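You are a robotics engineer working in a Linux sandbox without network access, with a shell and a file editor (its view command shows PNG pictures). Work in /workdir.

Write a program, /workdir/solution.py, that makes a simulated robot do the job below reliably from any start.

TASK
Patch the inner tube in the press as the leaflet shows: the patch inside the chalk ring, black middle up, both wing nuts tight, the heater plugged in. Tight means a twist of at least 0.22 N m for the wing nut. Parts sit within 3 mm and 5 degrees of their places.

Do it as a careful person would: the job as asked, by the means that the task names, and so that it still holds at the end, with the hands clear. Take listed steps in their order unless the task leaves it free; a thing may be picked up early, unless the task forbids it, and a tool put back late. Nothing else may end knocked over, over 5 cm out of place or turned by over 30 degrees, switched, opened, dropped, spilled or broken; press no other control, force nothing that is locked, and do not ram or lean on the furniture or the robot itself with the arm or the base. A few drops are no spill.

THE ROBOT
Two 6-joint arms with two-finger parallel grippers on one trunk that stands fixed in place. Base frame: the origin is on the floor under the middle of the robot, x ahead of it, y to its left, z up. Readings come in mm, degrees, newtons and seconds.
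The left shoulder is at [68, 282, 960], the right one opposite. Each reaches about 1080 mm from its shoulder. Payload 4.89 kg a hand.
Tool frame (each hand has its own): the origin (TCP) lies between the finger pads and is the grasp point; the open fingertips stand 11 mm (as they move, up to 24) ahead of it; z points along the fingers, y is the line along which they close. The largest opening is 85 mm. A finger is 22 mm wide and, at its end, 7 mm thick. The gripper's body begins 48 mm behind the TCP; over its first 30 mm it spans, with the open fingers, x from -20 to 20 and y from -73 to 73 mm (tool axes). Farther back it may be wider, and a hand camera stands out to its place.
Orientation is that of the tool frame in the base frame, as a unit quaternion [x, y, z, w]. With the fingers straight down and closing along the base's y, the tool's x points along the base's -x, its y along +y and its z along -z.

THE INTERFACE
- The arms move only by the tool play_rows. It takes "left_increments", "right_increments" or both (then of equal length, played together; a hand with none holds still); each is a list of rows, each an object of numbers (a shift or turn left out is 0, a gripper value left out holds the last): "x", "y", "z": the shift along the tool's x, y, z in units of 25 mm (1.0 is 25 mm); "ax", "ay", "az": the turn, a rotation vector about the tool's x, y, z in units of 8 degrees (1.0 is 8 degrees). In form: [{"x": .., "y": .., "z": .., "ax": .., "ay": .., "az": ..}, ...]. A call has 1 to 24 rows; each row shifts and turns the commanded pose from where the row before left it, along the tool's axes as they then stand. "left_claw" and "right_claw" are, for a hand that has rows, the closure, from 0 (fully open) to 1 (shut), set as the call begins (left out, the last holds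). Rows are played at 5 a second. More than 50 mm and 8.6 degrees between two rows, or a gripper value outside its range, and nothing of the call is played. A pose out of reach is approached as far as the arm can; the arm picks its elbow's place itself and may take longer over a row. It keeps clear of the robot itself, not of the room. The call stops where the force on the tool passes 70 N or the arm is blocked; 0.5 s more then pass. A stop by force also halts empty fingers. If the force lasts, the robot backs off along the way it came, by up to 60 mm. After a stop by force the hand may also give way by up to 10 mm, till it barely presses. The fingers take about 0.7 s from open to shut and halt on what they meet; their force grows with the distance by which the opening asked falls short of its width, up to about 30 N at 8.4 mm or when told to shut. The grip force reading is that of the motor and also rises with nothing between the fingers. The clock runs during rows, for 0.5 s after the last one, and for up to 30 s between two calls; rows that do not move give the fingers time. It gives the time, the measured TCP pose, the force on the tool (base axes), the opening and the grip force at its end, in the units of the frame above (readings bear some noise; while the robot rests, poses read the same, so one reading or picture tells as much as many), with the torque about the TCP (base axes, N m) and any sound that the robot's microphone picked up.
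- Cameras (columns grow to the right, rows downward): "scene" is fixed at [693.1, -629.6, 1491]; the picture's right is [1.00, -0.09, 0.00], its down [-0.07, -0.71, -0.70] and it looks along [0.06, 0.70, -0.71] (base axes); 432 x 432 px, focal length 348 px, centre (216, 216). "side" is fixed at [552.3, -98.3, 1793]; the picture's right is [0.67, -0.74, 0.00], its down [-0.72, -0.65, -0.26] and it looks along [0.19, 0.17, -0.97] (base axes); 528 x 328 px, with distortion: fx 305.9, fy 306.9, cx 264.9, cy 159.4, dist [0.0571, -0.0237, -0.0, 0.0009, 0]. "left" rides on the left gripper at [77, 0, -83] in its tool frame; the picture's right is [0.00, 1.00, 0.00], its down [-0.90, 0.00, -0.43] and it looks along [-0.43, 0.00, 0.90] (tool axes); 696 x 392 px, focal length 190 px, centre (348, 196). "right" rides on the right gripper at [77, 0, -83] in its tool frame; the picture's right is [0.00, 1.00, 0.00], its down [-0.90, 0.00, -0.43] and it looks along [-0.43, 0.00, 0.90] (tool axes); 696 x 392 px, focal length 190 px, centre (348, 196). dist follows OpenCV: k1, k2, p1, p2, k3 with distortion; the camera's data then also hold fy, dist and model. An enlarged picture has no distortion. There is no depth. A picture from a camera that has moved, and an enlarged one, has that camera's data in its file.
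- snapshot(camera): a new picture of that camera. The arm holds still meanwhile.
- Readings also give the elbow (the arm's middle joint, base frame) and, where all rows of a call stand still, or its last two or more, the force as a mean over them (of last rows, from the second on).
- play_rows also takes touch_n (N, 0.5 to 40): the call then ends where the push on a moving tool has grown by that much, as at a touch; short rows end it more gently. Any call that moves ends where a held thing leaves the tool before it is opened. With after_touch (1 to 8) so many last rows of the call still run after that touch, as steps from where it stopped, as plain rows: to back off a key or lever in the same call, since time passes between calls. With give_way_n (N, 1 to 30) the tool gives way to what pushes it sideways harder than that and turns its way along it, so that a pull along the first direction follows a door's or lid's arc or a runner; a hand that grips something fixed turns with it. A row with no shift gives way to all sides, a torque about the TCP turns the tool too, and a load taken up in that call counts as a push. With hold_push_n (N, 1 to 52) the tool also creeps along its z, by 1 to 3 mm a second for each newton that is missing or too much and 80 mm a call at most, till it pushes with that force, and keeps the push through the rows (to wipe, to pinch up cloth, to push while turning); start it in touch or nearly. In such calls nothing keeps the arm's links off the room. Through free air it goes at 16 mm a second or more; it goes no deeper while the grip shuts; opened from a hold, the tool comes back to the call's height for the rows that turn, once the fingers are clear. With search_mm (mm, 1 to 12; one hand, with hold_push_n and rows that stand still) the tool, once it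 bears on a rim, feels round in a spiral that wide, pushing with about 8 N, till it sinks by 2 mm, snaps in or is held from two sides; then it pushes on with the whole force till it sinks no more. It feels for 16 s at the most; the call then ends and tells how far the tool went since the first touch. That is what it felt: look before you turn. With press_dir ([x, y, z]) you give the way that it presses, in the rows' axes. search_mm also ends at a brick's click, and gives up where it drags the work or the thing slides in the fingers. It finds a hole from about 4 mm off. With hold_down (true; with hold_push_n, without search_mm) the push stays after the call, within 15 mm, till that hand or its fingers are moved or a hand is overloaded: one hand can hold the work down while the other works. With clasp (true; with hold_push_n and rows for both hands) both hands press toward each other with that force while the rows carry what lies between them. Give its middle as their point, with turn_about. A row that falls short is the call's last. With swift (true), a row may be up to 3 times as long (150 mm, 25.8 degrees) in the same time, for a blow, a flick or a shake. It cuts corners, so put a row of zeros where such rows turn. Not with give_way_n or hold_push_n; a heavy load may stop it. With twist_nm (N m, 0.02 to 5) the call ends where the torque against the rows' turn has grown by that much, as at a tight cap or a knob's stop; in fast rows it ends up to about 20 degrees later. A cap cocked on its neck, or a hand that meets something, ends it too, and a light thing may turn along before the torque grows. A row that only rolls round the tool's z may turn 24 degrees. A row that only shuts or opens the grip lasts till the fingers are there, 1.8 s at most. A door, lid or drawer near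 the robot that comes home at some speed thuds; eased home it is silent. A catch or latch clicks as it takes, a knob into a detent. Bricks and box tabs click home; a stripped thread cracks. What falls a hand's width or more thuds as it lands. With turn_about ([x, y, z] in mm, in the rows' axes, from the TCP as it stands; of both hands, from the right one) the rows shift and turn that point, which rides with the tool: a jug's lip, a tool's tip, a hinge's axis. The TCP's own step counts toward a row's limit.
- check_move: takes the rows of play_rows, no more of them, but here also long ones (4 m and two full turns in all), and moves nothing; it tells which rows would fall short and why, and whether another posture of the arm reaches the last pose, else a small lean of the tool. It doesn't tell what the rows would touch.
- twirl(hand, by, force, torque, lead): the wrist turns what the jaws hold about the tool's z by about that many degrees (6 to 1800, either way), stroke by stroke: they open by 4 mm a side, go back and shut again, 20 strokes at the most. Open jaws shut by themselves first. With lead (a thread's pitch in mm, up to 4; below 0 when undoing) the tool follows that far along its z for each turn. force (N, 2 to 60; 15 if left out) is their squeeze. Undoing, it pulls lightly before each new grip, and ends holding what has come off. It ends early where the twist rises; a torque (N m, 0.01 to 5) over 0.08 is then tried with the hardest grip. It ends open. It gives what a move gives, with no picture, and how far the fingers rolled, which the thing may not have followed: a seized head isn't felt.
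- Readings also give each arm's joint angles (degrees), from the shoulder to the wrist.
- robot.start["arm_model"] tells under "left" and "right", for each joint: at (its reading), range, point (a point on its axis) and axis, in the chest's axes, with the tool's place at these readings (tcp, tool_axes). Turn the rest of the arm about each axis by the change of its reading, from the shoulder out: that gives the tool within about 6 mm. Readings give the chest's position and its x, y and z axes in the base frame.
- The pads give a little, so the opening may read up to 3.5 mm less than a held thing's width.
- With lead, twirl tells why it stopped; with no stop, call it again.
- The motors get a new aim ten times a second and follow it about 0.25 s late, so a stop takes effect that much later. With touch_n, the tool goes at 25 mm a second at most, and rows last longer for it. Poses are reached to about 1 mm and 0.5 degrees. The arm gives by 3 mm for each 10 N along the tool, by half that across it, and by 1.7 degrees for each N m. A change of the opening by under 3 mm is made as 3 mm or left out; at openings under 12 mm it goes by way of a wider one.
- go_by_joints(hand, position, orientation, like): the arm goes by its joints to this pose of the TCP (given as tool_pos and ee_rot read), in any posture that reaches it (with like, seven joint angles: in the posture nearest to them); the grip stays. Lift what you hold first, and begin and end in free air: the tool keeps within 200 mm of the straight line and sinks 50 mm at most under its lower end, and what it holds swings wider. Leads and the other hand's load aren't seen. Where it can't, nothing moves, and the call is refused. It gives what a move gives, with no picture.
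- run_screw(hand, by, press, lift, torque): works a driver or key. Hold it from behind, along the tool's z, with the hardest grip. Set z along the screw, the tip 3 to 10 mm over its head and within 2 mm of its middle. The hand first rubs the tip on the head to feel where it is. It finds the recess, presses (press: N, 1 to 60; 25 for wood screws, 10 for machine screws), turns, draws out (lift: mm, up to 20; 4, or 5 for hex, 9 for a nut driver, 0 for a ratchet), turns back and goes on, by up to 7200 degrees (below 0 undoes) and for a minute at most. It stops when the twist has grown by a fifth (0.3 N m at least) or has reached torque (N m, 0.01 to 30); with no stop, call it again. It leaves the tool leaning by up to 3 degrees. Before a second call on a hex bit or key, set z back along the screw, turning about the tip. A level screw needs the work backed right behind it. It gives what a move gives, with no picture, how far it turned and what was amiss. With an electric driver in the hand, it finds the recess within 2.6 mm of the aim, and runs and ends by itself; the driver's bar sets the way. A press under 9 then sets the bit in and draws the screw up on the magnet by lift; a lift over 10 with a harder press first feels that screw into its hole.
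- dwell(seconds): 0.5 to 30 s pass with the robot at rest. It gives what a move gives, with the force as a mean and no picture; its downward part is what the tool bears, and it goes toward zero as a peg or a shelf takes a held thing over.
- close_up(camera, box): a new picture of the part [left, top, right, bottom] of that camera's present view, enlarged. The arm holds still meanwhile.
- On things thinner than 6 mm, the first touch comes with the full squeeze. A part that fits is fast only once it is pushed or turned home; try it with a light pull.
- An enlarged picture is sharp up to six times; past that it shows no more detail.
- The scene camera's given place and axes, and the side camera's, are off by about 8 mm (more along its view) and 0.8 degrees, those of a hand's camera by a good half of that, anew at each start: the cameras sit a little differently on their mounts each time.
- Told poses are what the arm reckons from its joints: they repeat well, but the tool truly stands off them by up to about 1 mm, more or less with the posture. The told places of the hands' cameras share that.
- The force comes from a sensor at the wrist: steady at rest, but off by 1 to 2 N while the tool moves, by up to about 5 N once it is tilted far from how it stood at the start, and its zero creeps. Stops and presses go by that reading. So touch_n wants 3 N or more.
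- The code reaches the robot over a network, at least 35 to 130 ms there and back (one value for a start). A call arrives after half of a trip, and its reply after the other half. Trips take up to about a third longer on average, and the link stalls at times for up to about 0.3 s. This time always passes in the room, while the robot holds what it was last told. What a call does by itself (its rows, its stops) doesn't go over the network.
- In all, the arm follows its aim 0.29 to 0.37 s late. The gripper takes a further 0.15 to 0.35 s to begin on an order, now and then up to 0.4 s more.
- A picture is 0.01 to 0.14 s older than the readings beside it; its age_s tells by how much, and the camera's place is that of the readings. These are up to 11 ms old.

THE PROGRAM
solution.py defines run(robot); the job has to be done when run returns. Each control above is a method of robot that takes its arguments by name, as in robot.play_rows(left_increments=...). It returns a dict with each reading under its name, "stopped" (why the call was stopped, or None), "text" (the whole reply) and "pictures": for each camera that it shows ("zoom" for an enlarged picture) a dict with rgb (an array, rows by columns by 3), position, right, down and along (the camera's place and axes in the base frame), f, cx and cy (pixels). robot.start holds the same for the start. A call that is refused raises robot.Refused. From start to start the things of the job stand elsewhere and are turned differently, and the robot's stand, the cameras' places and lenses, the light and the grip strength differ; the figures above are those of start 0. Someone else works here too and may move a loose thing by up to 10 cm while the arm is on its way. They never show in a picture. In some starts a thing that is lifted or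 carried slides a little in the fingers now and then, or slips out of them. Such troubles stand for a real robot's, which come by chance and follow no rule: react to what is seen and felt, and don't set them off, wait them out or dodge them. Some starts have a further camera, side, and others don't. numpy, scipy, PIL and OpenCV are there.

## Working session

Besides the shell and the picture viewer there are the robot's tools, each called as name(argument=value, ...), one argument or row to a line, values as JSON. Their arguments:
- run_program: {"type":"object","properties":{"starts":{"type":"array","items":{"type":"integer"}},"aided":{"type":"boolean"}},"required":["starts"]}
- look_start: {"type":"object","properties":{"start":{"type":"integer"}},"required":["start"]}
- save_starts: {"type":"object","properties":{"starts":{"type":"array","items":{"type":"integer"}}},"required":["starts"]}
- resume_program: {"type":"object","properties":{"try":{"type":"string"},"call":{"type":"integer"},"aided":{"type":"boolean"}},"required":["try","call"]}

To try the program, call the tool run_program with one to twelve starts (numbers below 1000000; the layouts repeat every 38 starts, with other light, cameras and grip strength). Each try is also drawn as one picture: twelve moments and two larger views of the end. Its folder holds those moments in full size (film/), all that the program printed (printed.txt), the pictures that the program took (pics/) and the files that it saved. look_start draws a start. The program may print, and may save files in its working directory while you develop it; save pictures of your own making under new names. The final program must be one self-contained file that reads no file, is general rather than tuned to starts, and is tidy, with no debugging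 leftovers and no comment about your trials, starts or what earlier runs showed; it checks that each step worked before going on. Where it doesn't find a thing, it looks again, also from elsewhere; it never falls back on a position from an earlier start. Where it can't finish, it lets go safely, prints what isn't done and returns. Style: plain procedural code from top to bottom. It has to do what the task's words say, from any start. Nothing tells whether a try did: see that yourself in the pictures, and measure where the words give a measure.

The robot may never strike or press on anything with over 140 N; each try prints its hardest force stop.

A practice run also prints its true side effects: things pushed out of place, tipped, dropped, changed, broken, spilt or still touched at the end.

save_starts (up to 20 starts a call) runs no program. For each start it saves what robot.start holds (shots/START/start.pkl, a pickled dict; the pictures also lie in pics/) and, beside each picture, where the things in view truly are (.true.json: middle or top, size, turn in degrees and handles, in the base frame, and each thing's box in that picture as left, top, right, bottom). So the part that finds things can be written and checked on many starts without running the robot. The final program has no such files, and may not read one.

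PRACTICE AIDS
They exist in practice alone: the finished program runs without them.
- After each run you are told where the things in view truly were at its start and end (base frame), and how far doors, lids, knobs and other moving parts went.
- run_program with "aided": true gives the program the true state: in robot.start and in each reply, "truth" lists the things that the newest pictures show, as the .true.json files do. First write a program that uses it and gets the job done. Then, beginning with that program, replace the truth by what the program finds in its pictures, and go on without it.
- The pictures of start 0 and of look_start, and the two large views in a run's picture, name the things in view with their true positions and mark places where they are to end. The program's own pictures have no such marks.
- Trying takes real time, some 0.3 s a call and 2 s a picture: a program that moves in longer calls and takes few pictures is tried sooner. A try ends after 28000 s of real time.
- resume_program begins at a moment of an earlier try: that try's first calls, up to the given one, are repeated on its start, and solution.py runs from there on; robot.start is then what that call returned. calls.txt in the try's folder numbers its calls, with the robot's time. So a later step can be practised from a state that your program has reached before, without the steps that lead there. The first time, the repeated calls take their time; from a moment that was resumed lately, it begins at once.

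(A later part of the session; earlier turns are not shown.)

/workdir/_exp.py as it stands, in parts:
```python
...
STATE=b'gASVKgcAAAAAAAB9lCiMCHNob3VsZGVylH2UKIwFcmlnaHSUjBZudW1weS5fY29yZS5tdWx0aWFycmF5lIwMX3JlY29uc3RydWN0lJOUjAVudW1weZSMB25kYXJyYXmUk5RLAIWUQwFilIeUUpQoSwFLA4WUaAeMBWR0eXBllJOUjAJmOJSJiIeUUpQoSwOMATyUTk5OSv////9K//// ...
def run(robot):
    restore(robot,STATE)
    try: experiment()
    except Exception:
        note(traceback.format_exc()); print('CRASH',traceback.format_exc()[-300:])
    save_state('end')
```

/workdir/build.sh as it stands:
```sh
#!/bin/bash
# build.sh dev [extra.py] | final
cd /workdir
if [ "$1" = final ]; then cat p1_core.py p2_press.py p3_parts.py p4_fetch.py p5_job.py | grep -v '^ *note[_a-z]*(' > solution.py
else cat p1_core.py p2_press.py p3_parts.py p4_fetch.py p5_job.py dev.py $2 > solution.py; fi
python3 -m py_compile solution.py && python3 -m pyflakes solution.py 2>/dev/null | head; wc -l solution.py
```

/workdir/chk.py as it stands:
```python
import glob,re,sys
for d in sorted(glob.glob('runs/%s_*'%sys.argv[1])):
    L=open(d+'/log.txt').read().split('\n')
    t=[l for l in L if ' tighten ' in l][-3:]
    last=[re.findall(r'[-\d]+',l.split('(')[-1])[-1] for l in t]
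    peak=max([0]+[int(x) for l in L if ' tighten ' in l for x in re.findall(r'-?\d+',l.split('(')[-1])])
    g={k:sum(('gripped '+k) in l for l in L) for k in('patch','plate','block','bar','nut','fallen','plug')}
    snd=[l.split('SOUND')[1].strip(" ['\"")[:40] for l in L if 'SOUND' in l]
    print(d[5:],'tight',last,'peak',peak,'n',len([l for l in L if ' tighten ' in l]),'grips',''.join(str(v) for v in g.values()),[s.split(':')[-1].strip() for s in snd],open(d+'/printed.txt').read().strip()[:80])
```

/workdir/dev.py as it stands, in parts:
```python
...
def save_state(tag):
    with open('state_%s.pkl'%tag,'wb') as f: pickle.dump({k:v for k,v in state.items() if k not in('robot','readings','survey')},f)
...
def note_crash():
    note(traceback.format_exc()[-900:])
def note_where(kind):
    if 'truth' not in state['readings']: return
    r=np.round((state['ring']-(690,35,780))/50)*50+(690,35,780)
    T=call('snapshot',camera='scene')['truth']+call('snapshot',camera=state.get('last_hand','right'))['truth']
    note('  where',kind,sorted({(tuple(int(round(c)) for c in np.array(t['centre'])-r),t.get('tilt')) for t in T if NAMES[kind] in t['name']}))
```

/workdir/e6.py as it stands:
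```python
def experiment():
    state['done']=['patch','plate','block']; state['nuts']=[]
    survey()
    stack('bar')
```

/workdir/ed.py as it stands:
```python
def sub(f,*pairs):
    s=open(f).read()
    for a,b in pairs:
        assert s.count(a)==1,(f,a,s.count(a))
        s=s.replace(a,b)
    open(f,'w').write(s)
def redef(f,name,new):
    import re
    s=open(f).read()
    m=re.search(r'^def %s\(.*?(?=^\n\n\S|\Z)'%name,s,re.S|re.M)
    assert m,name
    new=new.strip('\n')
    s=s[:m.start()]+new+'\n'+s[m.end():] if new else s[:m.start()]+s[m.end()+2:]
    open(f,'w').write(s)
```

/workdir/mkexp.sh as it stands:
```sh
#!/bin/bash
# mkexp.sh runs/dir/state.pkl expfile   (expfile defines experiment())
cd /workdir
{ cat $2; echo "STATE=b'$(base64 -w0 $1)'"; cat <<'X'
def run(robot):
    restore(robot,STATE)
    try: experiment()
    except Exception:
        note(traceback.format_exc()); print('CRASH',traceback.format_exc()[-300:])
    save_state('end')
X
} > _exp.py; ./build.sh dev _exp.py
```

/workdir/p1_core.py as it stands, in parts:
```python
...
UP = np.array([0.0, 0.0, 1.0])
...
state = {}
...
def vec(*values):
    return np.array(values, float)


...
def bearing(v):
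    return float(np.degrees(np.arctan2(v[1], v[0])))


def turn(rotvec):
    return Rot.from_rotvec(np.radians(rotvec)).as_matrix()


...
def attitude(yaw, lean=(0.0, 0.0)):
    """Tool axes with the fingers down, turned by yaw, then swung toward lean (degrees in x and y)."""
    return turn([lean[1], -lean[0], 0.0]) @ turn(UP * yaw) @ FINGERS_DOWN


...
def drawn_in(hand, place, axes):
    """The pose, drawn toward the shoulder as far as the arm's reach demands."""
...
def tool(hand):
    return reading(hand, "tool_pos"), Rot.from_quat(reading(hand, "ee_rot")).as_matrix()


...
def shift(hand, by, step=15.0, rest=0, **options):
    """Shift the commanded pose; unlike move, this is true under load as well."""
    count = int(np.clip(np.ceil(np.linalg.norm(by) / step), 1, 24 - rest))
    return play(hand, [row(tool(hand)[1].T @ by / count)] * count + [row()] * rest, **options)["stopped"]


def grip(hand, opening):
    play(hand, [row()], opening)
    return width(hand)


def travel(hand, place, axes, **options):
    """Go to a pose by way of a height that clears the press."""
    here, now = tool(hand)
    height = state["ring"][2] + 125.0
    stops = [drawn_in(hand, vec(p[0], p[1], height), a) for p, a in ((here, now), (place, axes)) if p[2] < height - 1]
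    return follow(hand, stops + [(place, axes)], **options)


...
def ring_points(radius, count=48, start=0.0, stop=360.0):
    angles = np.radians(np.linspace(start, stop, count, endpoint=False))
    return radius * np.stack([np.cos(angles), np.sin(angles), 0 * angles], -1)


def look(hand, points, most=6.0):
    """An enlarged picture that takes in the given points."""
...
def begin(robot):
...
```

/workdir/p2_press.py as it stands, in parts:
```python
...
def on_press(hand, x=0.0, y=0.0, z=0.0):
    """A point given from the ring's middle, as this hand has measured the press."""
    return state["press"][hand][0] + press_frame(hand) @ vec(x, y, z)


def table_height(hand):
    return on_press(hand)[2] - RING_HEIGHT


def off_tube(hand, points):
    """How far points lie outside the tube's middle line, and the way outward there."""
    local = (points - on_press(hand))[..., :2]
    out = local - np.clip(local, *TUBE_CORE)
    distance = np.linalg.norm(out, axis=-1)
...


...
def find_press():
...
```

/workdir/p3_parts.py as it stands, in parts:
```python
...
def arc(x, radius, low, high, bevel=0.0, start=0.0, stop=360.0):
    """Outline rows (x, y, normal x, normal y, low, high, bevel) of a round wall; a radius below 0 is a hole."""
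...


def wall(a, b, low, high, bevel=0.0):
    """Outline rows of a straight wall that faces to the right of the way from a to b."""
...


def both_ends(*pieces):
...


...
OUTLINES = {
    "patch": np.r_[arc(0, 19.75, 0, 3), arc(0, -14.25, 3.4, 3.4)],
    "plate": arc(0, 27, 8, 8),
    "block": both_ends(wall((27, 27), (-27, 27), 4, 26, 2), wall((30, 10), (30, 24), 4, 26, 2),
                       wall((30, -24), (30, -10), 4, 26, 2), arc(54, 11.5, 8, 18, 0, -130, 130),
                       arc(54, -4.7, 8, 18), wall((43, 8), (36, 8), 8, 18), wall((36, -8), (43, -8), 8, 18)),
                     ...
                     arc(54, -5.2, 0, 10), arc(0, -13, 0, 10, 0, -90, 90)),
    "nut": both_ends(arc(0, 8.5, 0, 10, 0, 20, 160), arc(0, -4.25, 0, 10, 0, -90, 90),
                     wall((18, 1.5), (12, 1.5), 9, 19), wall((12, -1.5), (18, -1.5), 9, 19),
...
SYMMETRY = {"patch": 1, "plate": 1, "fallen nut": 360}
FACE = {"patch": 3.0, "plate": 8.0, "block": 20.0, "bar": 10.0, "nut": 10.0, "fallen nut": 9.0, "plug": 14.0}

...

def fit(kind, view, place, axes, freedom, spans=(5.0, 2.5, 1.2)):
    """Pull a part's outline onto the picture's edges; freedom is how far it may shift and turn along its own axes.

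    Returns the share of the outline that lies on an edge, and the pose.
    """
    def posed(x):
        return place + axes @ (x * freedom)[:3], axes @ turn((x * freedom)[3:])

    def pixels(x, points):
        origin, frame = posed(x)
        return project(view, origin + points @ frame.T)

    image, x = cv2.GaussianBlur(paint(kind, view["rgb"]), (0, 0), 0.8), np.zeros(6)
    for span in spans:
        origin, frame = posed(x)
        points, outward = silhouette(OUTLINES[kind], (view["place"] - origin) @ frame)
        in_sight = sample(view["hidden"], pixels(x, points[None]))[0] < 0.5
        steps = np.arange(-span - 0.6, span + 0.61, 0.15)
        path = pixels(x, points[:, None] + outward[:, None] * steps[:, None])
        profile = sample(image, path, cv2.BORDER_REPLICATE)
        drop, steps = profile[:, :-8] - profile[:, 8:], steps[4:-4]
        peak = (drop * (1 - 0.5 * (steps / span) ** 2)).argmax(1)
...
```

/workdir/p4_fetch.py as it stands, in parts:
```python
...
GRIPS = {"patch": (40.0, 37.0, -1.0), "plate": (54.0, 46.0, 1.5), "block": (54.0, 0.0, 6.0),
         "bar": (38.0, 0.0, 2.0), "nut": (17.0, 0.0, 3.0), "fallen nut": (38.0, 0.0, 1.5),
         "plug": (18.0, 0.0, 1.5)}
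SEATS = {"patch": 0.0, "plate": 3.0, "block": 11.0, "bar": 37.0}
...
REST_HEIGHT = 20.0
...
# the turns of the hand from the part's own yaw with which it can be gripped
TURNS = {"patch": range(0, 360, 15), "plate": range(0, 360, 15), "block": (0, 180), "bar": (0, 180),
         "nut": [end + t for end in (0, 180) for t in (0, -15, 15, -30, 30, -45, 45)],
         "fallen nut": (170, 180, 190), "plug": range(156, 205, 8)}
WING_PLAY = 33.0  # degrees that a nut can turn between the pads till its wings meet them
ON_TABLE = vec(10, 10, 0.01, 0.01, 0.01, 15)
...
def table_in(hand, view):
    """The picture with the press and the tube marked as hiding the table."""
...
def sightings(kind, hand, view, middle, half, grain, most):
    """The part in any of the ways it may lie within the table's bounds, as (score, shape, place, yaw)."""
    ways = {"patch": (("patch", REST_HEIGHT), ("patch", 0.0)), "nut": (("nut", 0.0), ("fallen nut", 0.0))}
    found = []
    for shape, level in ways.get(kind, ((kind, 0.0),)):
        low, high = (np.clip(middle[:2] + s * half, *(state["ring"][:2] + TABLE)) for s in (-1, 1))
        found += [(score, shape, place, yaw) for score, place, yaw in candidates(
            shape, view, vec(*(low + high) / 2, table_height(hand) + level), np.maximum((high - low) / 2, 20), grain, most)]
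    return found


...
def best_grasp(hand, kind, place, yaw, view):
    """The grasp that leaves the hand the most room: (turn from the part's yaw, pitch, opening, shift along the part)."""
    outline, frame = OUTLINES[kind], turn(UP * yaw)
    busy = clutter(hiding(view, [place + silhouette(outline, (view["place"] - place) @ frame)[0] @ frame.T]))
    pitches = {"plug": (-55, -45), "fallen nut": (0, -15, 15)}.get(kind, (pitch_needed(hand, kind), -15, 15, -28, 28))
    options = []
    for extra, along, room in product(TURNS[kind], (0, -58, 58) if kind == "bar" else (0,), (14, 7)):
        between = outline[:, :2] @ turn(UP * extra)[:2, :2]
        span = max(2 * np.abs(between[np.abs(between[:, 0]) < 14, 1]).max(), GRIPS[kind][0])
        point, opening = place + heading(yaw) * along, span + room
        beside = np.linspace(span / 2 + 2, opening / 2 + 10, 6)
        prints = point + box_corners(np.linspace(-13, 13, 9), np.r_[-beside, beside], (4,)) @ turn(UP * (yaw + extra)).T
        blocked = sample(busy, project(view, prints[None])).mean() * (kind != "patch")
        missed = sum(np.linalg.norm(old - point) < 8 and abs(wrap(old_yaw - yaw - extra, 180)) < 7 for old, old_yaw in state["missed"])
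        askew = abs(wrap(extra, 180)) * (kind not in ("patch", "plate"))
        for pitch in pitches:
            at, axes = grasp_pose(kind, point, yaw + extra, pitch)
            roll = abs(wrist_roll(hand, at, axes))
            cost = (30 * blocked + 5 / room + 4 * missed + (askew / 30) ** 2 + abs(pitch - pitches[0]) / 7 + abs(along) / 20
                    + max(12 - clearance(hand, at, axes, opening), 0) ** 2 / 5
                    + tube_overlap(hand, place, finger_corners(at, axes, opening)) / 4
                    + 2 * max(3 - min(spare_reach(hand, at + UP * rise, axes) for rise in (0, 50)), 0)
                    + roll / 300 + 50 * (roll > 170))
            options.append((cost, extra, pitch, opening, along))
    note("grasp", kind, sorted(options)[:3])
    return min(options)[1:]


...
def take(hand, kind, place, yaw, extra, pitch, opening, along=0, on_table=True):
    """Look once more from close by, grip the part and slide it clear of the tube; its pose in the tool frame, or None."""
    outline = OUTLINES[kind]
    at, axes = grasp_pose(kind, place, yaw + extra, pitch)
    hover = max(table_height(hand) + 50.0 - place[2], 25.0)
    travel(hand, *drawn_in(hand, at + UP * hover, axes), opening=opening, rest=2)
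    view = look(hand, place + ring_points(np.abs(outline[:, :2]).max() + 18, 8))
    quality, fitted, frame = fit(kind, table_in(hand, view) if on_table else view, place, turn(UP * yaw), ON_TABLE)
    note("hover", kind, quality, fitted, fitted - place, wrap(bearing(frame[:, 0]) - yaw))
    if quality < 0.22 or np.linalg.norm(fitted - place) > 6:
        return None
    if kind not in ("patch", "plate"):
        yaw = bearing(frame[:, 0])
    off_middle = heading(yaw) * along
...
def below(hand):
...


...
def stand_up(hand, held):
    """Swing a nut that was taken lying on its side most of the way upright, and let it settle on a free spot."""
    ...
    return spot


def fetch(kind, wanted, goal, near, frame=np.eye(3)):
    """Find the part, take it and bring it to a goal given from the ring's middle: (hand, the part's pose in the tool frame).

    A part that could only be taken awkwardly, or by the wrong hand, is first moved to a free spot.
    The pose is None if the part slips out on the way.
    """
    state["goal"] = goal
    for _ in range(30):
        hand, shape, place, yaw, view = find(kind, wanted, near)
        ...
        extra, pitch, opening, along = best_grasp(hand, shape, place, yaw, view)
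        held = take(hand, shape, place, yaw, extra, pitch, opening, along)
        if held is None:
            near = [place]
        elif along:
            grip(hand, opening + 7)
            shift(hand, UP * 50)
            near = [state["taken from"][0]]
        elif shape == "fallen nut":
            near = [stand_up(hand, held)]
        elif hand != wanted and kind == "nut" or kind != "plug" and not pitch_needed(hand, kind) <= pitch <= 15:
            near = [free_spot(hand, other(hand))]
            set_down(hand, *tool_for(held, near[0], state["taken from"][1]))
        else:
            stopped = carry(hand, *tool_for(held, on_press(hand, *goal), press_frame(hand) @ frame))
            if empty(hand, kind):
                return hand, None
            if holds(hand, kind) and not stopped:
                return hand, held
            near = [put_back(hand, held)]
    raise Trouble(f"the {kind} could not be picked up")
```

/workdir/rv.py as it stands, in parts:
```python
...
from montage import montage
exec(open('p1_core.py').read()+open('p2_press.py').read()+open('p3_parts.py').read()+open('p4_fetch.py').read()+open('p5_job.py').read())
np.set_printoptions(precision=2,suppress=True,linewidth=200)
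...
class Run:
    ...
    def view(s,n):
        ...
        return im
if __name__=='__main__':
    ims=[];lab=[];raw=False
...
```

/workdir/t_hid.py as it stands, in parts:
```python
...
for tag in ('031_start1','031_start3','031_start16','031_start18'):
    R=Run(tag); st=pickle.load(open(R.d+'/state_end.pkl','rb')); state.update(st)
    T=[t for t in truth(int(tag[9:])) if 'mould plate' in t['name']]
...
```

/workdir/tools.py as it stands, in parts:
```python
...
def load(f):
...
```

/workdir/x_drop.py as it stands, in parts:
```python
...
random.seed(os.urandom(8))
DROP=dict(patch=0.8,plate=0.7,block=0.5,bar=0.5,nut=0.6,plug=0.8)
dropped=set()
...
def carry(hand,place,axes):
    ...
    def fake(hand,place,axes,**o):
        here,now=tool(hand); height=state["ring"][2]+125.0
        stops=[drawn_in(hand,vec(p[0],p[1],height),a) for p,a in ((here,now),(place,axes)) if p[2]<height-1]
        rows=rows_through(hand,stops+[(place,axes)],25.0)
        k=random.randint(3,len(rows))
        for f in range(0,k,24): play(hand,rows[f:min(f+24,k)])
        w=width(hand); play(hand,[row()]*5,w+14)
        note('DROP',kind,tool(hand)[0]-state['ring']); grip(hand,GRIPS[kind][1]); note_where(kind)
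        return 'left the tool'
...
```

```bash
cd /workdir && python3 - <<'E'
from ed import *
sub('p3_parts.py',
('''    "nut": both_ends(arc(0, 8.5''','''    "fallen bar": both_ends(wall((66, 5), (-66, 5), 0, 38), wall((68, -4), (68, 4), 0, 38)),
    "nut": both_ends(arc(0, 8.5'''),
('''"bar": 10.0, "nut": 10.0, "fallen nut": 9.0, "plug": 14.0}''','''"bar": 10.0, "fallen bar": 19.0,
        "nut": 10.0, "fallen nut": 9.0, "plug": 14.0}'''))
sub('p4_fetch.py',
('''         "bar": (38.0, 0.0, 2.0), "nut": (17.0, 0.0, 3.0), "fallen nut": (38.0, 0.0, 1.5),
         "plug": (18.0, 0.0, 1.5)}''','''         "bar": (38.0, 0.0, 2.0), "fallen bar": (10.0, 0.0, 22.0), "nut": (17.0, 0.0, 3.0),
         "fallen nut": (38.0, 0.0, 1.5), "plug": (18.0, 0.0, 1.5)}'''),
('''"block": (0, 180), "bar": (0, 180),
''','''"block": (0, 180), "bar": (0, 180),
         "fallen bar": (0, 180),
'''),
('''    ways = {"patch": (("patch", REST_HEIGHT), ("patch", 0.0)), "nut": (("nut", 0.0), ("fallen nut", 0.0))}
    found = []
    for shape, level in ways.get(kind, ((kind, 0.0),)):''','''    ways = [(shape, 0.0) for shape in OUTLINES if shape.endswith(kind)] + [(kind, REST_HEIGHT)] * (kind == "patch")
    found = []
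    for shape, level in ways:'''),
('''.mean() * (kind != "patch")''','''.mean() * (place[2] < table_height(hand) + REST_HEIGHT / 2)'''))
E
cat > t_fb.py <<'E'
from rv import *
import sys,re
from multiprocessing import Pool
def job(a):
    tag,n,kind=a
    R=Run(tag); st=pickle.load(open(R.d+'/state_end.pkl','rb')); state.clear(); state.update(st)
    state['done']=['patch','plate','block'] if kind=='bar' else ['patch','plate']; state['nuts']=[]
    m=R.meta[R.idx[n]]; hand=m['hand']; view=table_in(hand,R.view(n)); near=vec(*m['tool'][0][:2],table_height(hand))
    out={}
    for score,shape,place,yaw in sightings(kind,hand,view,near,160,1.5,3):
        for sp in ((5,2.5,1.2),(9,5,2.5,1.2)):
            q,p,A=fit(shape,view,place,turn(UP*yaw),ON_TABLE,sp)
            k=(shape,sp[0]); r=((score+q)/2,score,q,p,bearing(A[:,0]))
            if k not in out or r[0]>out[k][0]: out[k]=r
    return '%s %d '%(tag,n)+' | '.join('%s%d %.2f(%.2f) %.0f,%.0f,%.0f'%(k[0][0],k[1],r[0],r[1],r[3][0],r[3][1],r[4]) for k,r in out.items())
if __name__=='__main__':
    kind=sys.argv[1]; jobs=[]
    for pat in sys.argv[2:]:
        for d in sorted(glob.glob('runs/'+pat)):
            for l in open(d+'/log.txt'):
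                m=re.match(r'\d+ #(\d+) inspect \w+ \(\([\d.]+ (fallen )?'+kind,l)
                if m: jobs.append((d[5:],int(m.group(1)),kind))
    with Pool(8) as P:
        for s in P.imap(job,jobs): print(s.replace('_start','_'))
E
nproc; time python3 t_fb.py bar '051_start99' '051_start9[0-4]' '050_start80'
```

```text
2
051_99 118 b5 0.56(0.49) 784,-218,74 | b9 0.57(0.49) 784,-218,74 | f5 0.40(0.40) 779,-211,74 | f9 0.40(0.40) 779,-211,74
051_99 134 b5 0.58(0.50) 784,-219,73 | b9 0.58(0.50) 784,-219,73 | f5 0.40(0.40) 779,-212,74 | f9 0.40(0.40) 779,-211,74
051_99 150 b5 0.57(0.50) 785,-219,73 | b9 0.57(0.50) 785,-219,73 | f5 0.38(0.39) 779,-212,73 | f9 0.38(0.39) 779,-212,73
051_99 166 b5 0.57(0.50) 785,-220,72 | b9 0.57(0.50) 785,-220,72 | f5 0.38(0.38) 780,-212,73 | f9 0.38(0.38) 780,-212,73
051_99 182 b5 0.56(0.50) 785,-220,72 | b9 0.56(0.50) 785,-220,72 | f5 0.38(0.38) 779,-215,73 | f9 0.38(0.38) 779,-215,73
051_99 198 b5 0.53(0.49) 786,-221,72 | b9 0.53(0.49) 786,-221,72 | f5 0.37(0.37) 780,-214,72 | f9 0.37(0.37) 780,-214,72
051_99 214 b5 0.53(0.49) 787,-221,71 | b9 0.53(0.49) 787,-221,71 | f5 0.38(0.37) 781,-213,72 | f9 0.38(0.37) 781,-213,72
051_99 230 b5 0.51(0.46) 788,-223,71 | b9 0.51(0.46) 788,-223,71 | f5 0.36(0.37) 782,-217,71 | f9 0.36(0.37) 782,-217,71
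051_99 246 b5 0.53(0.49) 789,-224,69 | b9 0.53(0.49) 789,-224,69 | f5 0.35(0.36) 784,-216,70 | f9 0.35(0.36) 784,-217,70
051_99 260 b5 0.52(0.47) 790,-225,67 | b9 0.53(0.47) 790,-225,67 | f5 0.35(0.35) 785,-216,67 | f9 0.35(0.35) 785,-216,67
051_99 275 b5 0.19(0.17) 894,-244,66 | b9 0.19(0.17) 894,-244,66 | f5 0.29(0.16) 904,-189,66 | f9 0.44(0.32) 867,-270,66
051_99 277 b5 0.21(0.25) 883,-260,62 | b9 0.20(0.25) 883,-260,62 | f5 0.18(0.24) 862,-253,66 | f9 0.18(0.24) 867,-256,60
051_99 281 b5 0.21(0.18) 892,-248,66 | b9 0.21(0.18) 892,-248,66 | f5 0.25(0.26) 886,-203,65 | f9 0.53(0.33) 874,-256,66
051_99 285 b5 0.23(0.20) 859,-266,66 | b9 0.23(0.20) 859,-266,66 | f5 0.48(0.32) 872,-259,66 | f9 0.48(0.32) 872,-259,66
051_99 295 b5 0.20(0.18) 854,-268,66 | b9 0.20(0.18) 854,-268,66 | f5 0.42(0.48) 868,-268,66 | f9 0.43(0.48) 867,-269,66
051_99 297 b5 0.21(0.19) 870,-252,66 | b9 0.21(0.19) 870,-252,66 | f5 0.61(0.45) 873,-256,66 | f9 0.61(0.45) 873,-256,66
051_99 301 b5 0.19(0.17) 855,-271,66 | b9 0.19(0.17) 855,-271,66 | f5 0.49(0.43) 870,-264,66 | f9 0.49(0.43) 870,-264,66
051_99 306 b5 0.02(0.03) 757,56,0 | b9 0.02(0.03) 757,56,0 | f5 0.02(0.04) 790,74,0 | f9 0.02(0.04) 790,74,0
051_99 311 b5 0.18(0.17) 879,-280,67 | b9 0.18(0.17) 879,-280,67 | f5 0.41(0.29) 866,-272,66 | f9 0.41(0.29) 866,-272,66
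051_99 316 b5 0.00(0.00) 966,403,0 | b9 0.00(0.00) 966,403,0 | f5 0.00(0.00) 948,379,177 | f9 0.00(0.00) 948,379,177
051_99 321 b5 0.20(0.18) 877,-276,66 | b9 0.20(0.18) 877,-276,66 | f5 0.50(0.48) 871,-259,66 | f9 0.53(0.48) 873,-256,66
051_99 331 b5 0.20(0.19) 854,-268,66 | b9 0.20(0.19) 854,-268,66 | f5 0.43(0.48) 866,-269,66 | f9 0.43(0.48) 866,-270,66
051_99 333 b5 0.21(0.19) 888,-257,66 | b9 0.21(0.19) 888,-257,66 | f5 0.62(0.43) 873,-256,66 | f9 0.62(0.43) 873,-256,66
051_99 337 b5 0.23(0.20) 858,-266,66 | b9 0.23(0.20) 858,-266,66 | f5 0.55(0.43) 874,-254,66 | f9 0.59(0.43) 873,-256,66
051_99 347 b5 0.20(0.18) 854,-268,66 | b9 0.20(0.18) 854,-267,66 | f5 0.43(0.48) 868,-267,66 | f9 0.47(0.48) 873,-256,66
051_99 349 b5 0.22(0.20) 888,-258,66 | b9 0.22(0.20) 888,-258,66 | f5 0.58(0.37) 873,-256,66 | f9 0.58(0.37) 874,-256,66
051_99 353 b5 0.21(0.18) 856,-262,66 | b9 0.21(0.18) 856,-262,66 | f5 0.47(0.49) 873,-256,66 | f9 0.47(0.49) 872,-256,66
051_99 363 b5 0.20(0.18) 853,-269,66 | b9 0.20(0.18) 853,-269,66 | f5 0.41(0.48) 866,-270,66 | f9 0.42(0.48) 866,-270,66
051_99 365 b5 0.21(0.19) 871,-253,66 | b9 0.21(0.19) 871,-253,66 | f5 0.42(0.29) 894,-211,66 | f9 0.59(0.41) 874,-256,66
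051_99 367 b5 0.21(0.19) 889,-255,66 | b9 0.21(0.19) 889,-255,66 | f5 0.66(0.48) 873,-256,66 | f9 0.66(0.48) 873,-256,66
051_90 98 b5 0.69(0.63) 864,-339,101 | b9 0.69(0.63) 864,-339,101 | f5 0.45(0.38) 850,-340,100 | f9 0.46(0.38) 849,-332,100
051_90 108 b5 0.76(0.68) 851,-381,101 | b9 0.76(0.68) 851,-381,101 | f5 0.26(0.45) 861,-381,101 | f9 0.45(0.45) 856,-386,101
051_91 127 b5 0.69(0.71) 715,-394,20 | b9 0.69(0.71) 715,-394,20 | f5 0.47(0.42) 710,-381,20 | f9 0.47(0.42) 710,-381,20
051_92 260 b5 0.71(0.68) 747,-410,48 | b9 0.71(0.68) 747,-410,48 | f5 0.46(0.48) 753,-412,48 | f9 0.46(0.48) 753,-412,48
051_93 101 b5 0.73(0.74) 976,-343,162 | b9 0.73(0.74) 976,-344,163 | f5 0.48(0.45) 972,-357,162 | f9 0.48(0.45) 972,-357,162
051_93 114 b5 0.77(0.75) 986,-359,162 | b9 0.76(0.75) 986,-359,162 | f5 0.48(0.46) 982,-373,162 | f9 0.48(0.46) 982,-373,162
051_94 131 b5 0.68(0.65) 952,-469,169 | b9 0.68(0.65) 952,-469,169 | f5 0.40(0.39) 953,-459,169 | f9 0.40(0.39) 953,-459,169
051_94 144 b5 0.73(0.69) 927,-482,168 | b9 0.73(0.69) 927,-482,168 | f5 0.45(0.44) 929,-472,168 | f9 0.45(0.44) 929,-472,168
050_80 99 b5 0.75(0.73) 578,-214,152 | b9 0.74(0.73) 578,-214,152 | f5 0.48(0.45) 571,-226,152 | f9 0.48(0.45) 571,-226,152
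050_80 117 b5 0.46(0.34) 574,-31,122 | b9 0.46(0.34) 574,-31,122 | f5 0.16(0.21) 655,-56,31 | f9 0.40(0.28) 585,-24,122
050_80 119 b5 0.18(0.08) 616,-99,122 | b9 0.18(0.08) 616,-99,122 | f5 0.14(0.17) 559,-113,32 | f9 0.17(0.11) 649,-59,31
050_80 121 b5 0.60(0.32) 574,-31,122 | b9 0.60(0.32) 574,-31,122 | f5 0.20(0.28) 580,-83,114 | f9 0.31(0.28) 586,-76,122
050_80 123 b5 0.75(0.72) 574,-31,122 | b9 0.75(0.72) 574,-31,122 | f5 0.46(0.48) 579,-31,121 | f9 0.46(0.48) 579,-31,122
050_80 137 b5 0.66(0.72) 540,-23,121 | b9 0.65(0.72) 541,-22,120 | f5 0.33(0.50) 547,-21,117 | f9 0.48(0.50) 545,-23,120
050_80 152 b5 0.76(0.71) 537,-25,122 | b9 0.76(0.71) 537,-25,122 | f5 0.41(0.48) 543,-24,120 | f9 0.47(0.48) 542,-25,122
050_80 167 b5 0.76(0.72) 535,-26,119 | b9 0.77(0.72) 535,-26,119 | f5 0.44(0.49) 541,-26,118 | f9 0.47(0.49) 541,-27,119
real	0m25.766s
user	0m50.183s
sys	0m0.683s
```

```bash
cd /workdir && grep -n "spans" p*.py; python3 - <<'E'
from ed import *
sub('p3_parts.py',
('def fit(kind, view, place, axes, freedom, spans=(5.0, 2.5, 1.2)):','def fit(kind, view, place, axes, freedom):'),
('    for span in spans:','    for span in [9.0] * (kind == "fallen bar") + [5.0, 2.5, 1.2]:'))
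sub('p4_fetch.py',
('''(0, -58, 58) if kind == "bar" else''','''(0, -58, 58) if kind.endswith("bar") else'''),
('''def fetch(kind,''','''def tip_over(hand):
    """Let go of the bar that stands on its edge, and push it over with a finger, away from the tube."""
    (off, outward), across = off_tube(hand, below(hand)), tool(hand)[1][:, 1]
    grip(hand, 50.0)
    shift(hand, across * np.copysign(45.0, off * across @ outward), step=5.0, touch_n=10.0)
    shift(hand, UP * 45)
    return below(hand)


def fetch(kind,'''),
('''        elif shape == "fallen nut":
            near = [stand_up(hand, held)]
''','''        elif shape == "fallen nut":
            near = [stand_up(hand, held)]
        elif shape == "fallen bar":
            near = [tip_over(hand)]
'''))
E
sed -n 268,273p runs/051_start99/calls.txt; ./mkexp.sh runs/051_start99/state_end.pkl e6.py
```

```text
p3_parts.py:115:def fit(kind, view, place, axes, freedom, spans=(5.0, 2.5, 1.2)):
p3_parts.py:128:    for span in spans:
268 496.0 s play_rows
269 497.7 s play_rows
270 499.3 s play_rows
271 500.8 s play_rows
272 505.5 s play_rows
273 505.6 s close_up
1446 solution.py
```

resume_program(
  try="051_start99",
  call=271,
  aided=true,
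)

```text
start 99: the program ran to its end; ended at 1096 s after 242 calls; force stops 0; side effects: tp tube is still touched; picture: runs/055_start99/film.png
truly, at the start (base frame, mm): rubber patch middle [663.0, 135.0, 761.0], turned -94.0 degrees; round mould plate middle [629.0, 0.0, 744.0], turned -140.0 degrees; heater block middle [701.0, 261.0, 762.0], turned 169.0 degrees; clamp bar middle [784.0, -217.0, 745.0], turned 164.0 degrees; wing nut middle [621.0, -141.0, 750.0], turned 29.0 degrees; wing nut middle [651.0, -75.0, 750.0], turned -19.0 degrees; heater plug middle [945.0, -96.0, 749.0], turned 81.0 degrees; patch rest middle [663.0, 135.0, 750.0], turned -94.0 degrees; blue lead middle [679.0, 511.0, 743.0]; blue plug middle [776.0, 488.0, 746.0], turned -90.0 degrees; blue plug middle [776.0, 534.0, 746.0], turned -90.0 degrees
truly, at the end (base frame, mm): round mould plate middle [790.0, -15.0, 787.0], turned -166.0 degrees; heater block middle [790.0, -16.0, 813.0], turned 90.0 degrees; clamp bar middle [873.0, -254.0, 759.0], turned -131.0 degrees; wing nut middle [621.0, -141.0, 750.0], turned 29.0 degrees; wing nut middle [651.0, -75.0, 750.0], turned -19.0 degrees; heater plug middle [945.0, -96.0, 749.0], turned 81.0 degrees; heater lead middle [1001.0, -135.0, 744.0]; punctured inner tube middle [1011.0, -10.0, 765.0]; leaflet middle [1143.0, -23.0, 1033.0], turned -91.0 degrees; blue lead middle [679.0, 511.0, 743.0]; orange lead middle [679.0, 609.0, 743.0]; blue plug middle [776.0, 488.0, 746.0], turned -90.0 degrees
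CRASH n stack
    hand, held = fetch(kind, "right", UP * (SEATS[kind] + clear), near)
                 ~~~~~^^^^^^^^^^^^^^^^^^^^^^^^^^^^^^^^^^^^^^^^^^^^^^^^^
  File "solution.py", line 990, in fetch
    raise Trouble(f"the {kind} could not be picked up")
<run_path>.Trouble: the bar could not be picked up
```

```bash
cd /workdir && cat runs/055*/log.txt | cut -c1-170 | grep -v "likely\|stopped touch"
```

```text
523 #378 inspect right ((0.55 fallen bar [878.8 -243.4 741.2] 65.84) (0.43 fallen bar [866.3 -269.9 741.2] 66.18))
523 #378 grasp fallen bar ((3.46 0 0 24.00 58) (3.48 0 0 24.00 0) (3.57 0 0 17.00 0))
531 #381 hover fallen bar 0.46 [881.6 -237.0 741.2] [2.79 6.4 0.00] -0.17
537 #383 inspect right ((0.67 fallen bar [873.1 -256.4 741.2] 65.94) (0.41 fallen bar [895.5 -206.6 741.2] 65.77))
537 #383 grasp fallen bar ((3.46 0 0 24.00 58) (3.66 180 0 24.00 58) (3.82 0 0 17.00 58))
541 #385 hover fallen bar 0.39 [873.3 -256.0 741.2] [0.19 0.34 0.00] 0.19
549 #392 reached [1.73 -0.70 52.1] [0.00 0.00 -0.00] [0.80 -0.30 3.6]
549 #392 gripped fallen bar 24.10 [0.40] [1.73 -0.70 52.1] [0.80 -0.30 3.6]
562 #398 inspect right ((0.52 fallen bar [867.0 -268.4 741.2] 66.16) (0.49 fallen bar [873.0 -256.2 741.2] 65.93))
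562 #398 grasp fallen bar ((5.40 0 0 24.00 58) (5.59 180 0 24.00 58) (5.76 0 0 17.00 58))
570 #401 hover fallen bar 0.17 [865.2 -269.6 741.2] [-1.77 -1.20 0.00] 1.21
581 #405 inspect right ((0.48 fallen bar [867.2 -267.6 741.2] 66.10) (0.40 fallen bar [879.3 -242.6 741.2] 65.92))
581 #405 grasp fallen bar ((5.53 0 0 24.00 58) (5.72 180 0 24.00 58) (5.88 0 0 17.00 58))
588 #408 hover fallen bar 0.19 [865.3 -269.8 741.2] [-1.87 -2.25 0.00] 1.36
599 #412 inspect right ((0.50 fallen bar [868.4 -265.4 741.2] 66.34) (0.41 fallen bar [878.5 -243.3 741.2] 65.92))
599 #412 grasp fallen bar ((5.22 0 0 24.00 58) (5.41 180 0 24.00 58) (5.57 0 0 17.00 58))
607 #415 hover fallen bar 0.13 [867.1 -267.3 741.2] [-1.31 -1.82 0.00] 0.00
618 #419 inspect right ((0.55 fallen bar [873.0 -255.5 741.2] 66.35) (0.49 fallen bar [872.9 -256.2 741.2] 65.98))
618 #419 grasp fallen bar ((7.02 0 0 24.00 0) (7.16 0 0 17.00 0) (7.19 180 0 24.00 0))
626 #422 hover fallen bar 0.21 [872.9 -255.7 741.2] [-0.05 -0.24 0.00] -0.62
637 #426 inspect right ((0.51 fallen bar [866.6 -269.4 741.2] 66.08) (0.51 fallen bar [873.1 -256.2 741.2] 65.95))
637 #426 grasp fallen bar ((6.79 0 0 24.00 0) (6.91 0 0 17.00 0) (6.96 180 0 24.00 0))
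644 #429 hover fallen bar 0.22 [872.9 -255.8 741.2] [-0.23 0.31 0.00] -0.17
656 #433 inspect right ((0.53 fallen bar [867.2 -267.8 741.2] 66.11) (0.50 fallen bar [873.1 -256.2 741.2] 65.96))
656 #433 grasp fallen bar ((5.63 0 0 24.00 58) (5.82 180 0 24.00 58) (5.99 0 0 17.00 58))
663 #436 hover fallen bar 0.15 [865.7 -269.3 741.2] [-1.47 -1.48 0.00] 1.10
675 #440 inspect right ((0.54 fallen bar [873.0 -255.6 741.2] 66.37) (0.40 fallen bar [878.6 -243.5 741.2] 65.97))
675 #440 grasp fallen bar ((7.37 0 0 24.00 0) (7.53 0 0 17.00 0) (7.54 180 0 24.00 0))
682 #443 hover fallen bar 0.21 [872.8 -255.9 741.2] [-0.21 -0.24 0.00] -0.62
693 #447 inspect right ((0.55 fallen bar [867.5 -267.2 741.2] 66.30) (0.50 fallen bar [873.2 -256.2 741.2] 65.95))
693 #447 grasp fallen bar ((5.32 0 0 24.00 58) (5.51 180 0 24.00 58) (5.67 0 0 17.00 58))
701 #450 hover fallen bar 0.13 [866.4 -268.7 741.2] [-1.10 -1.50 0.00] 0.17
712 #454 inspect right ((0.47 fallen bar [868.1 -265.9 741.2] 66.38) (0.40 fallen bar [877.9 -244.8 741.2] 65.95))
718 #456 inspect right ((0.54 fallen bar [873.4 -256.3 741.2] 65.90) (0.32 fallen bar [896.8 -203.9 741.2] 65.82))
718 #456 grasp fallen bar ((6.75 0 0 24.00 0) (6.88 0 0 17.00 0) (6.93 180 0 24.00 0))
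722 #458 hover fallen bar 0.21 [873.1 -255.8 741.2] [-0.30 0.44 0.00] -0.13
732 #462 inspect right ((0.54 fallen bar [867.6 -267.6 741.2] 66.33) (0.50 fallen bar [873.1 -256.4 741.2] 65.97))
732 #462 grasp fallen bar ((5.47 0 0 24.00 58) (5.66 180 0 24.00 58) (5.83 0 0 17.00 58))
740 #465 hover fallen bar 0.18 [865.2 -270.1 741.2] [-2.37 -2.56 0.00] 1.07
751 #469 inspect right ((0.48 fallen bar [867.6 -267.2 741.2] 66.10) (0.40 fallen bar [878.1 -244.7 741.2] 65.95))
751 #469 grasp fallen bar ((5.44 0 0 24.00 58) (5.63 180 0 24.00 58) (5.80 0 0 17.00 58))
758 #472 hover fallen bar 0.17 [865.4 -269.6 741.2] [-2.12 -2.36 0.00] 1.12
769 #476 inspect right ((0.49 fallen bar [868.5 -265.2 741.2] 66.35) (0.40 fallen bar [878.9 -243.0 741.2] 65.93))
769 #476 grasp fallen bar ((5.08 0 0 24.00 58) (5.27 180 0 24.00 58) (5.44 0 0 17.00 58))
776 #479 hover fallen bar 0.12 [866.9 -267.2 741.2] [-1.61 -2.08 0.00] 0.19
787 #483 inspect right ((0.47 fallen bar [867.2 -267.2 741.2] 66.03) (0.40 fallen bar [878.9 -242.6 741.2] 65.96))
792 #485 inspect right ((0.55 fallen bar [873.3 -255.9 741.2] 65.90) (0.31 fallen bar [898.9 -198.6 741.2] 65.80))
792 #485 grasp fallen bar ((6.69 0 0 24.00 0) (6.81 0 0 17.00 0) (6.87 180 0 24.00 0))
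796 #487 hover fallen bar 0.22 [872.9 -255.8 741.2] [-0.41 0.04 0.00] -0.16
807 #491 inspect right ((0.52 fallen bar [867.2 -267.8 741.2] 66.10) (0.50 fallen bar [873.2 -256.1 741.2] 65.94))
807 #491 grasp fallen bar ((5.30 0 0 24.00 58) (5.49 180 0 24.00 58) (5.66 0 0 17.00 58))
814 #494 hover fallen bar 0.13 [866.4 -268.6 741.2] [-0.78 -0.79 0.00] 0.47
825 #498 inspect right ((0.51 fallen bar [868.1 -266.0 741.2] 66.19) (0.40 fallen bar [878.5 -243.7 741.2] 65.95))
825 #498 grasp fallen bar ((4.97 0 0 24.00 58) (5.17 180 0 24.00 58) (5.33 0 0 17.00 58))
833 #501 hover fallen bar 0.13 [867.3 -266.6 741.2] [-0.77 -0.64 0.00] 0.32
844 #505 inspect right ((0.54 fallen bar [872.9 -255.3 741.2] 66.37) (0.41 fallen bar [877.9 -244.9 741.2] 65.92))
844 #505 grasp fallen bar ((7.54 0 0 24.00 0) (7.68 0 0 17.00 0) (7.71 180 0 24.00 0))
851 #508 hover fallen bar 0.22 [872.9 -255.8 741.2] [0.01 -0.44 0.00] -0.64
862 #512 inspect right ((0.51 fallen bar [866.8 -268.8 741.2] 66.09) (0.50 fallen bar [873.3 -256.1 741.2] 65.96))
862 #512 grasp fallen bar ((5.65 0 0 24.00 58) (5.84 180 0 24.00 58) (6.01 0 0 17.00 58))
870 #515 hover fallen bar 0.12 [865.8 -270.3 741.2] [-1.03 -1.47 0.00] 0.50
881 #519 inspect right ((0.52 fallen bar [872.9 -255.7 741.2] 66.35) (0.48 fallen bar [872.9 -256.0 741.2] 65.98))
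881 #519 grasp fallen bar ((6.99 0 0 24.00 0) (7.16 0 0 17.00 0) (7.17 180 0 24.00 0))
889 #522 hover fallen bar 0.22 [872.7 -255.9 741.2] [-0.21 -0.19 0.00] -0.63
900 #526 inspect right ((0.57 fallen bar [872.9 -256.0 741.2] 66.37) (0.50 fallen bar [873.2 -255.9 741.2] 65.96))
900 #526 grasp fallen bar ((7.47 0 0 24.00 0) (7.58 0 0 17.00 0) (7.64 180 0 24.00 0))
908 #529 hover fallen bar 0.22 [872.9 -255.8 741.2] [0.07 0.15 0.00] -0.62
919 #533 inspect right ((0.53 fallen bar [867.1 -268.3 741.2] 66.31) (0.51 fallen bar [873.1 -256.1 741.2] 65.96))
919 #533 grasp fallen bar ((5.63 0 0 24.00 58) (5.82 180 0 24.00 58) (5.99 0 0 17.00 58))
926 #536 hover fallen bar 0.16 [865.6 -270.0 741.2] [-1.50 -1.68 0.00] 0.55
938 #540 inspect right ((0.54 fallen bar [873.0 -255.5 741.2] 66.34) (0.40 fallen bar [878.9 -243.2 741.2] 65.92))
938 #540 grasp fallen bar ((6.95 0 0 24.00 0) (7.09 0 0 17.00 0) (7.12 180 0 24.00 0))
945 #543 hover fallen bar 0.27 [873.2 -255.8 741.2] [0.25 -0.33 0.00] -0.31
955 #550 reached [1.25 1.18 54.4] [12.9 20.9 -0.00] [0.40 1.40 4.0]
955 #550 gripped fallen bar 21.50 [3.2] [1.25 1.18 54.4] [0.40 1.40 4.0]
968 #556 inspect right ((0.51 fallen bar [866.6 -269.7 741.2] 66.16) (0.48 fallen bar [873.1 -255.8 741.2] 66.00))
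968 #556 grasp fallen bar ((5.70 0 0 24.00 58) (5.89 180 0 24.00 58) (6.06 0 0 17.00 58))
976 #559 hover fallen bar 0.17 [864.9 -270.9 741.2] [-1.66 -1.16 0.00] 0.83
987 #563 inspect right ((0.52 fallen bar [873.0 -255.3 741.2] 66.38) (0.39 fallen bar [878.0 -244.9 741.2] 65.95))
987 #563 grasp fallen bar ((8.79 0 0 24.00 58) (8.98 180 0 24.00 58) (9.14 0 0 17.00 58))
994 #566 hover fallen bar 0.21 [872.9 -255.9 741.2] [-0.05 -0.67 0.00] -0.66
1005 #570 inspect right ((0.57 fallen bar [872.8 -255.9 741.2] 66.36) (0.49 fallen bar [873.1 -256.0 741.2] 65.96))
1005 #570 grasp fallen bar ((8.97 0 0 24.00 58) (9.16 180 0 24.00 58) (9.32 0 0 17.00 58))
1013 #573 hover fallen bar 0.20 [872.8 -255.8 741.2] [-0.04 0.05 0.00] -0.56
1024 #577 inspect right ((0.54 fallen bar [872.4 -255.7 741.2] 66.06) (0.48 fallen bar [873.2 -256.0 741.2] 66.01))
1024 #577 grasp fallen bar ((9.07 0 0 24.00 58) (9.26 180 0 24.00 58) (9.42 0 0 17.00 58))
1031 #580 hover fallen bar 0.19 [873.1 -255.8 741.2] [0.64 -0.03 0.00] 0.12
1042 #584 inspect right ((0.56 fallen bar [872.6 -255.8 741.2] 66.34) (0.47 fallen bar [873.1 -256.0 741.2] 66.00))
1042 #584 grasp fallen bar ((8.90 0 0 24.00 58) (9.10 180 0 24.00 58) (9.26 0 0 17.00 58))
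1050 #587 hover fallen bar 0.28 [873.1 -256.0 741.2] [0.51 -0.20 0.00] -0.39
1057 #594 reached [1.27 0.56 54.2] [0.00 0.00 -0.00] [0.10 -0.10 2.90]
1057 #594 gripped fallen bar 24.10 [0.00] [1.27 0.56 54.2] [0.10 -0.10 2.90]
1070 #600 inspect right ((0.48 fallen bar [873.3 -256.0 741.2] 65.95) (0.48 fallen bar [867.5 -267.4 741.2] 66.07))
1070 #600 grasp fallen bar ((10.73 0 0 24.00 0) (10.85 0 0 17.00 0) (10.90 180 0 24.00 0))
1077 #603 hover fallen bar 0.19 [873.1 -255.7 741.2] [-0.15 0.36 0.00] 0.16
1088 #607 inspect right ((0.51 fallen bar [867.3 -267.4 741.2] 66.11) (0.47 fallen bar [873.1 -256.0 741.2] 65.97))
1088 #607 grasp fallen bar ((5.56 0 0 24.00 58) (5.75 180 0 24.00 58) (5.92 0 0 17.00 58))
1096 #610 hover fallen bar 0.15 [865.8 -269.5 741.2] [-1.51 -2.02 0.00] 0.83
1096 #610 Traceback (most recent call last):
  File "solution.py", line 1443, in run
    try: experiment()
         ~~~~~~~~~~^^
  File "solution.py", line 1439, in experiment
    stack('bar')
    ~~~~~^^^^^^^
  File "solution.py", line 1066, in stack
    hand, held = fetch(kind, "right", UP * (SEATS[kind] + clear), near)
                 ~~~~~^^^^^^^^^^^^^^^^^^^^^^^^^^^^^^^^^^^^^^^^^^^^^^^^^
  File "solution.py", line 990, in fetch
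    raise Trouble(f"the {kind} could not be picked up")
<run_path>.Trouble: the bar could not be picked up
```

```bash
cd /workdir && python3 rv.py raw 055_99 383 385 419 422
```

```text
(no output)
```

View /workdir/m1.png

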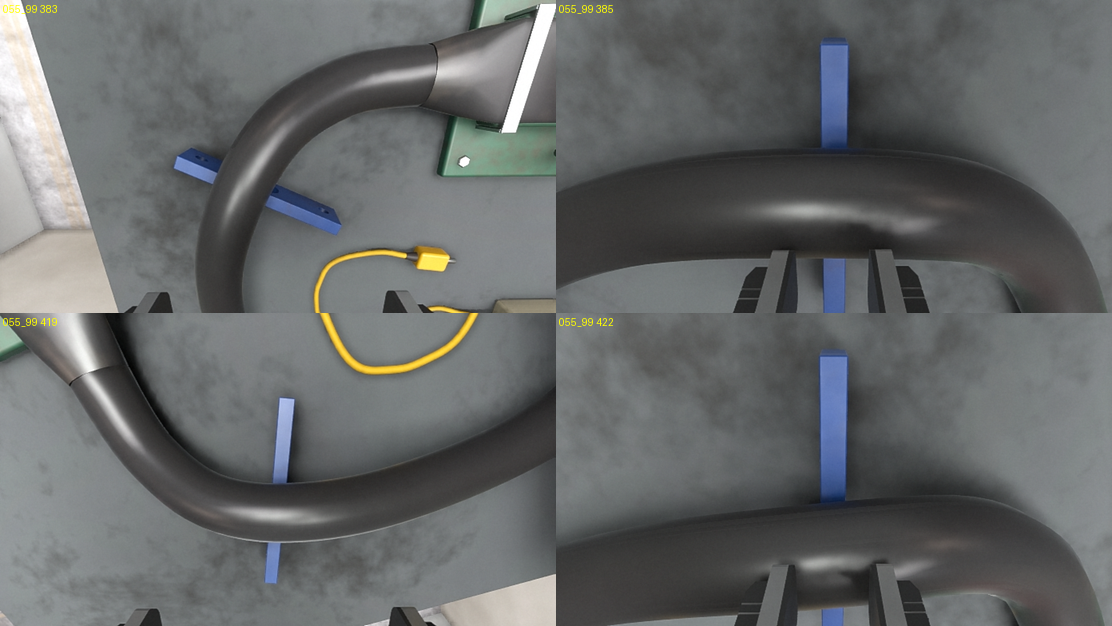

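```bash
cd /workdir && python3 - <<'E'
from ed import *
sub('p4_fetch.py',
('''    hover = max(table_height(hand) + 50.0 - place[2], 25.0)
''','''    hover = 80.0 if kind == "fallen bar" else max(table_height(hand) + 50.0 - place[2], 25.0)
'''))
E
./mkexp.sh runs/051_start99/state_end.pkl e6.py
```

```text
1446 solution.py
```

resume_program(
  try="051_start99",
  call=271,
  aided=true,
)

```text
start 99: the program ran to its end; ended at 621 s after 69 calls; force stops 0; side effects: none; picture: runs/056_start99/film.png
truly, at the start (base frame, mm): rubber patch middle [663.0, 135.0, 761.0], turned -94.0 degrees; round mould plate middle [629.0, 0.0, 744.0], turned -140.0 degrees; heater block middle [701.0, 261.0, 762.0], turned 169.0 degrees; clamp bar middle [784.0, -217.0, 745.0], turned 164.0 degrees; wing nut middle [621.0, -141.0, 750.0], turned 29.0 degrees; wing nut middle [651.0, -75.0, 750.0], turned -19.0 degrees; heater plug middle [945.0, -96.0, 749.0], turned 81.0 degrees; patch rest middle [663.0, 135.0, 750.0], turned -94.0 degrees; blue lead middle [679.0, 511.0, 743.0]; blue plug middle [776.0, 488.0, 746.0], turned -90.0 degrees; blue plug middle [776.0, 534.0, 746.0], turned -90.0 degrees
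truly, at the end (base frame, mm): round mould plate middle [791.0, -15.0, 787.0], turned -166.0 degrees; heater block middle [791.0, -15.0, 813.0], turned 90.0 degrees; clamp bar middle [790.0, -15.0, 822.0], turned 90.0 degrees; wing nut middle [621.0, -141.0, 750.0], turned 29.0 degrees; wing nut middle [651.0, -75.0, 750.0], turned -19.0 degrees; heater plug middle [959.0, -95.0, 749.0], turned 67.0 degrees; patch rest middle [663.0, 135.0, 750.0], turned -94.0 degrees; punctured inner tube middle [1001.0, -16.0, 760.0]; heater lead middle [1004.0, -135.0, 744.0]; leaflet middle [1143.0, -23.0, 1033.0], turned -91.0 degrees; blue lead middle [679.0, 511.0, 743.0]; orange lead middle [679.0, 609.0, 743.0]; blue plug middle [776.0, 488.0, 746.0], turned -90.0 degrees
```

```bash
cd /workdir && cat runs/056*/log.txt | cut -c1-150 | grep -v "likely\|stopped touch" | sed 's/) ([0-9]\..*//' | head -40
```

```text
522 #378 inspect right ((0.61 fallen bar [873.5 -256.4 741.2] 65.87
522 #378 grasp fallen bar ((3.46 0 0 24.00 58
530 #381 hover fallen bar 0.47 [873.0 -256.2 741.2] [-0.52 0.19 0.00] 0.35
536 #383 reached [0.14 -0.01 -0.24] [0.00 0.00 -0.00] [-0.20 0.50 0.40]
537 #384 gripped fallen bar 10.00 [32.9] [0.34 -0.11 -0.14] [0.70 0.40 0.60]
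549 #389 inspect right ((0.78 fallen bar [907.4 -189.7 741.2] 66.15
549 #389 grasp fallen bar ((0.56 0 0 24.00 0
554 #391 hover fallen bar 0.69 [907.3 -189.7 741.2] [-0.09 0.04 0.00] 0.39
562 #396 reached [-0.11 -0.41 -0.74] [0.00 0.00 -0.00] [0.20 0.10 0.70]
563 #397 gripped fallen bar 9.60 [33.2] [-0.11 -0.51 -0.64] [0.20 0.40 0.60]
575 #402 inspect right ((0.63 bar [929.4 -198.7 741.2] 67.17
575 #402 grasp bar ((1.85 0 0 52.00 0
579 #404 hover bar 0.41 [929.6 -198.3 741.2] [0.23 0.40 0.00] 0.22
585 #408 reached [-0.22 -0.34 -0.64] [0.00 0.00 -0.00] [0.20 0.50 0.60]
587 #409 gripped bar 38.10 [32.9] [-0.42 -0.24 -0.64] [-0.20 0.50 0.40]
593 #413 held bar 0.93 38.10 [-1.57 -0.27 3.2] [-0.09 -1.99 0.45]
597 #418   truth bar [-0.77 1.25 -1.18] yaw 90.00 tilt 1
603 #421 yield 2.28 [-0.20 0.90 3.0]
605 #423 yield 2.08 [-0.40 -0.40 2.90]
608 #425 yield 2.08 [-0.50 -0.40 2.90]
610 #427 yield 2.08 [-0.40 -0.20 2.90]
612 #429 yield 1.98 [-0.20 -0.40 3.4]
615 #431 yield 1.98 [0.00 -0.90 3.4]
617 #433 yield 2.08 [-1.20 -0.90 8.2]
617 #433 lowered bar [-0.17 0.94 1.98] 2.22 [-1.20 -0.50 4.8]
620 #436 placed bar (0.82 0.82) [-0.27 0.20 -0.00]
620 #437   stack  plate(1,0,7) t0 block(1,0,33) t0 bar(0,0,42) t0
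```

```bash
cd /workdir
python3 - <<'E'
s=open('/workdir/x_drop.py').read()
s=s.replace("DROP=dict(patch=0.8,plate=0.7,block=0.5,bar=0.5,nut=0.6,plug=0.8)","DROP=dict(block=1.0)").replace("k=random.randint(3,len(rows))","k=random.randint(3,min(9,len(rows)))")
s+='''
def run(robot):
    begin(robot)
    try:
        find_press()
        hand,held=fetch('block','right',UP*55.5,[])
        travel(hand,*drawn_in(hand,on_press(hand,-90,80,150),attitude(0)),opening=85.0,rest=2); look(hand,on_press(hand,-60,60,-40)+ring_points(200.0,8)); note_where('block')
    except Exception: note_crash()
    save_state('end')
'''
open('/workdir/x_drop2.py','w').write(s)
E
./build.sh dev x_drop2.py
```

```text
1478 solution.py
```

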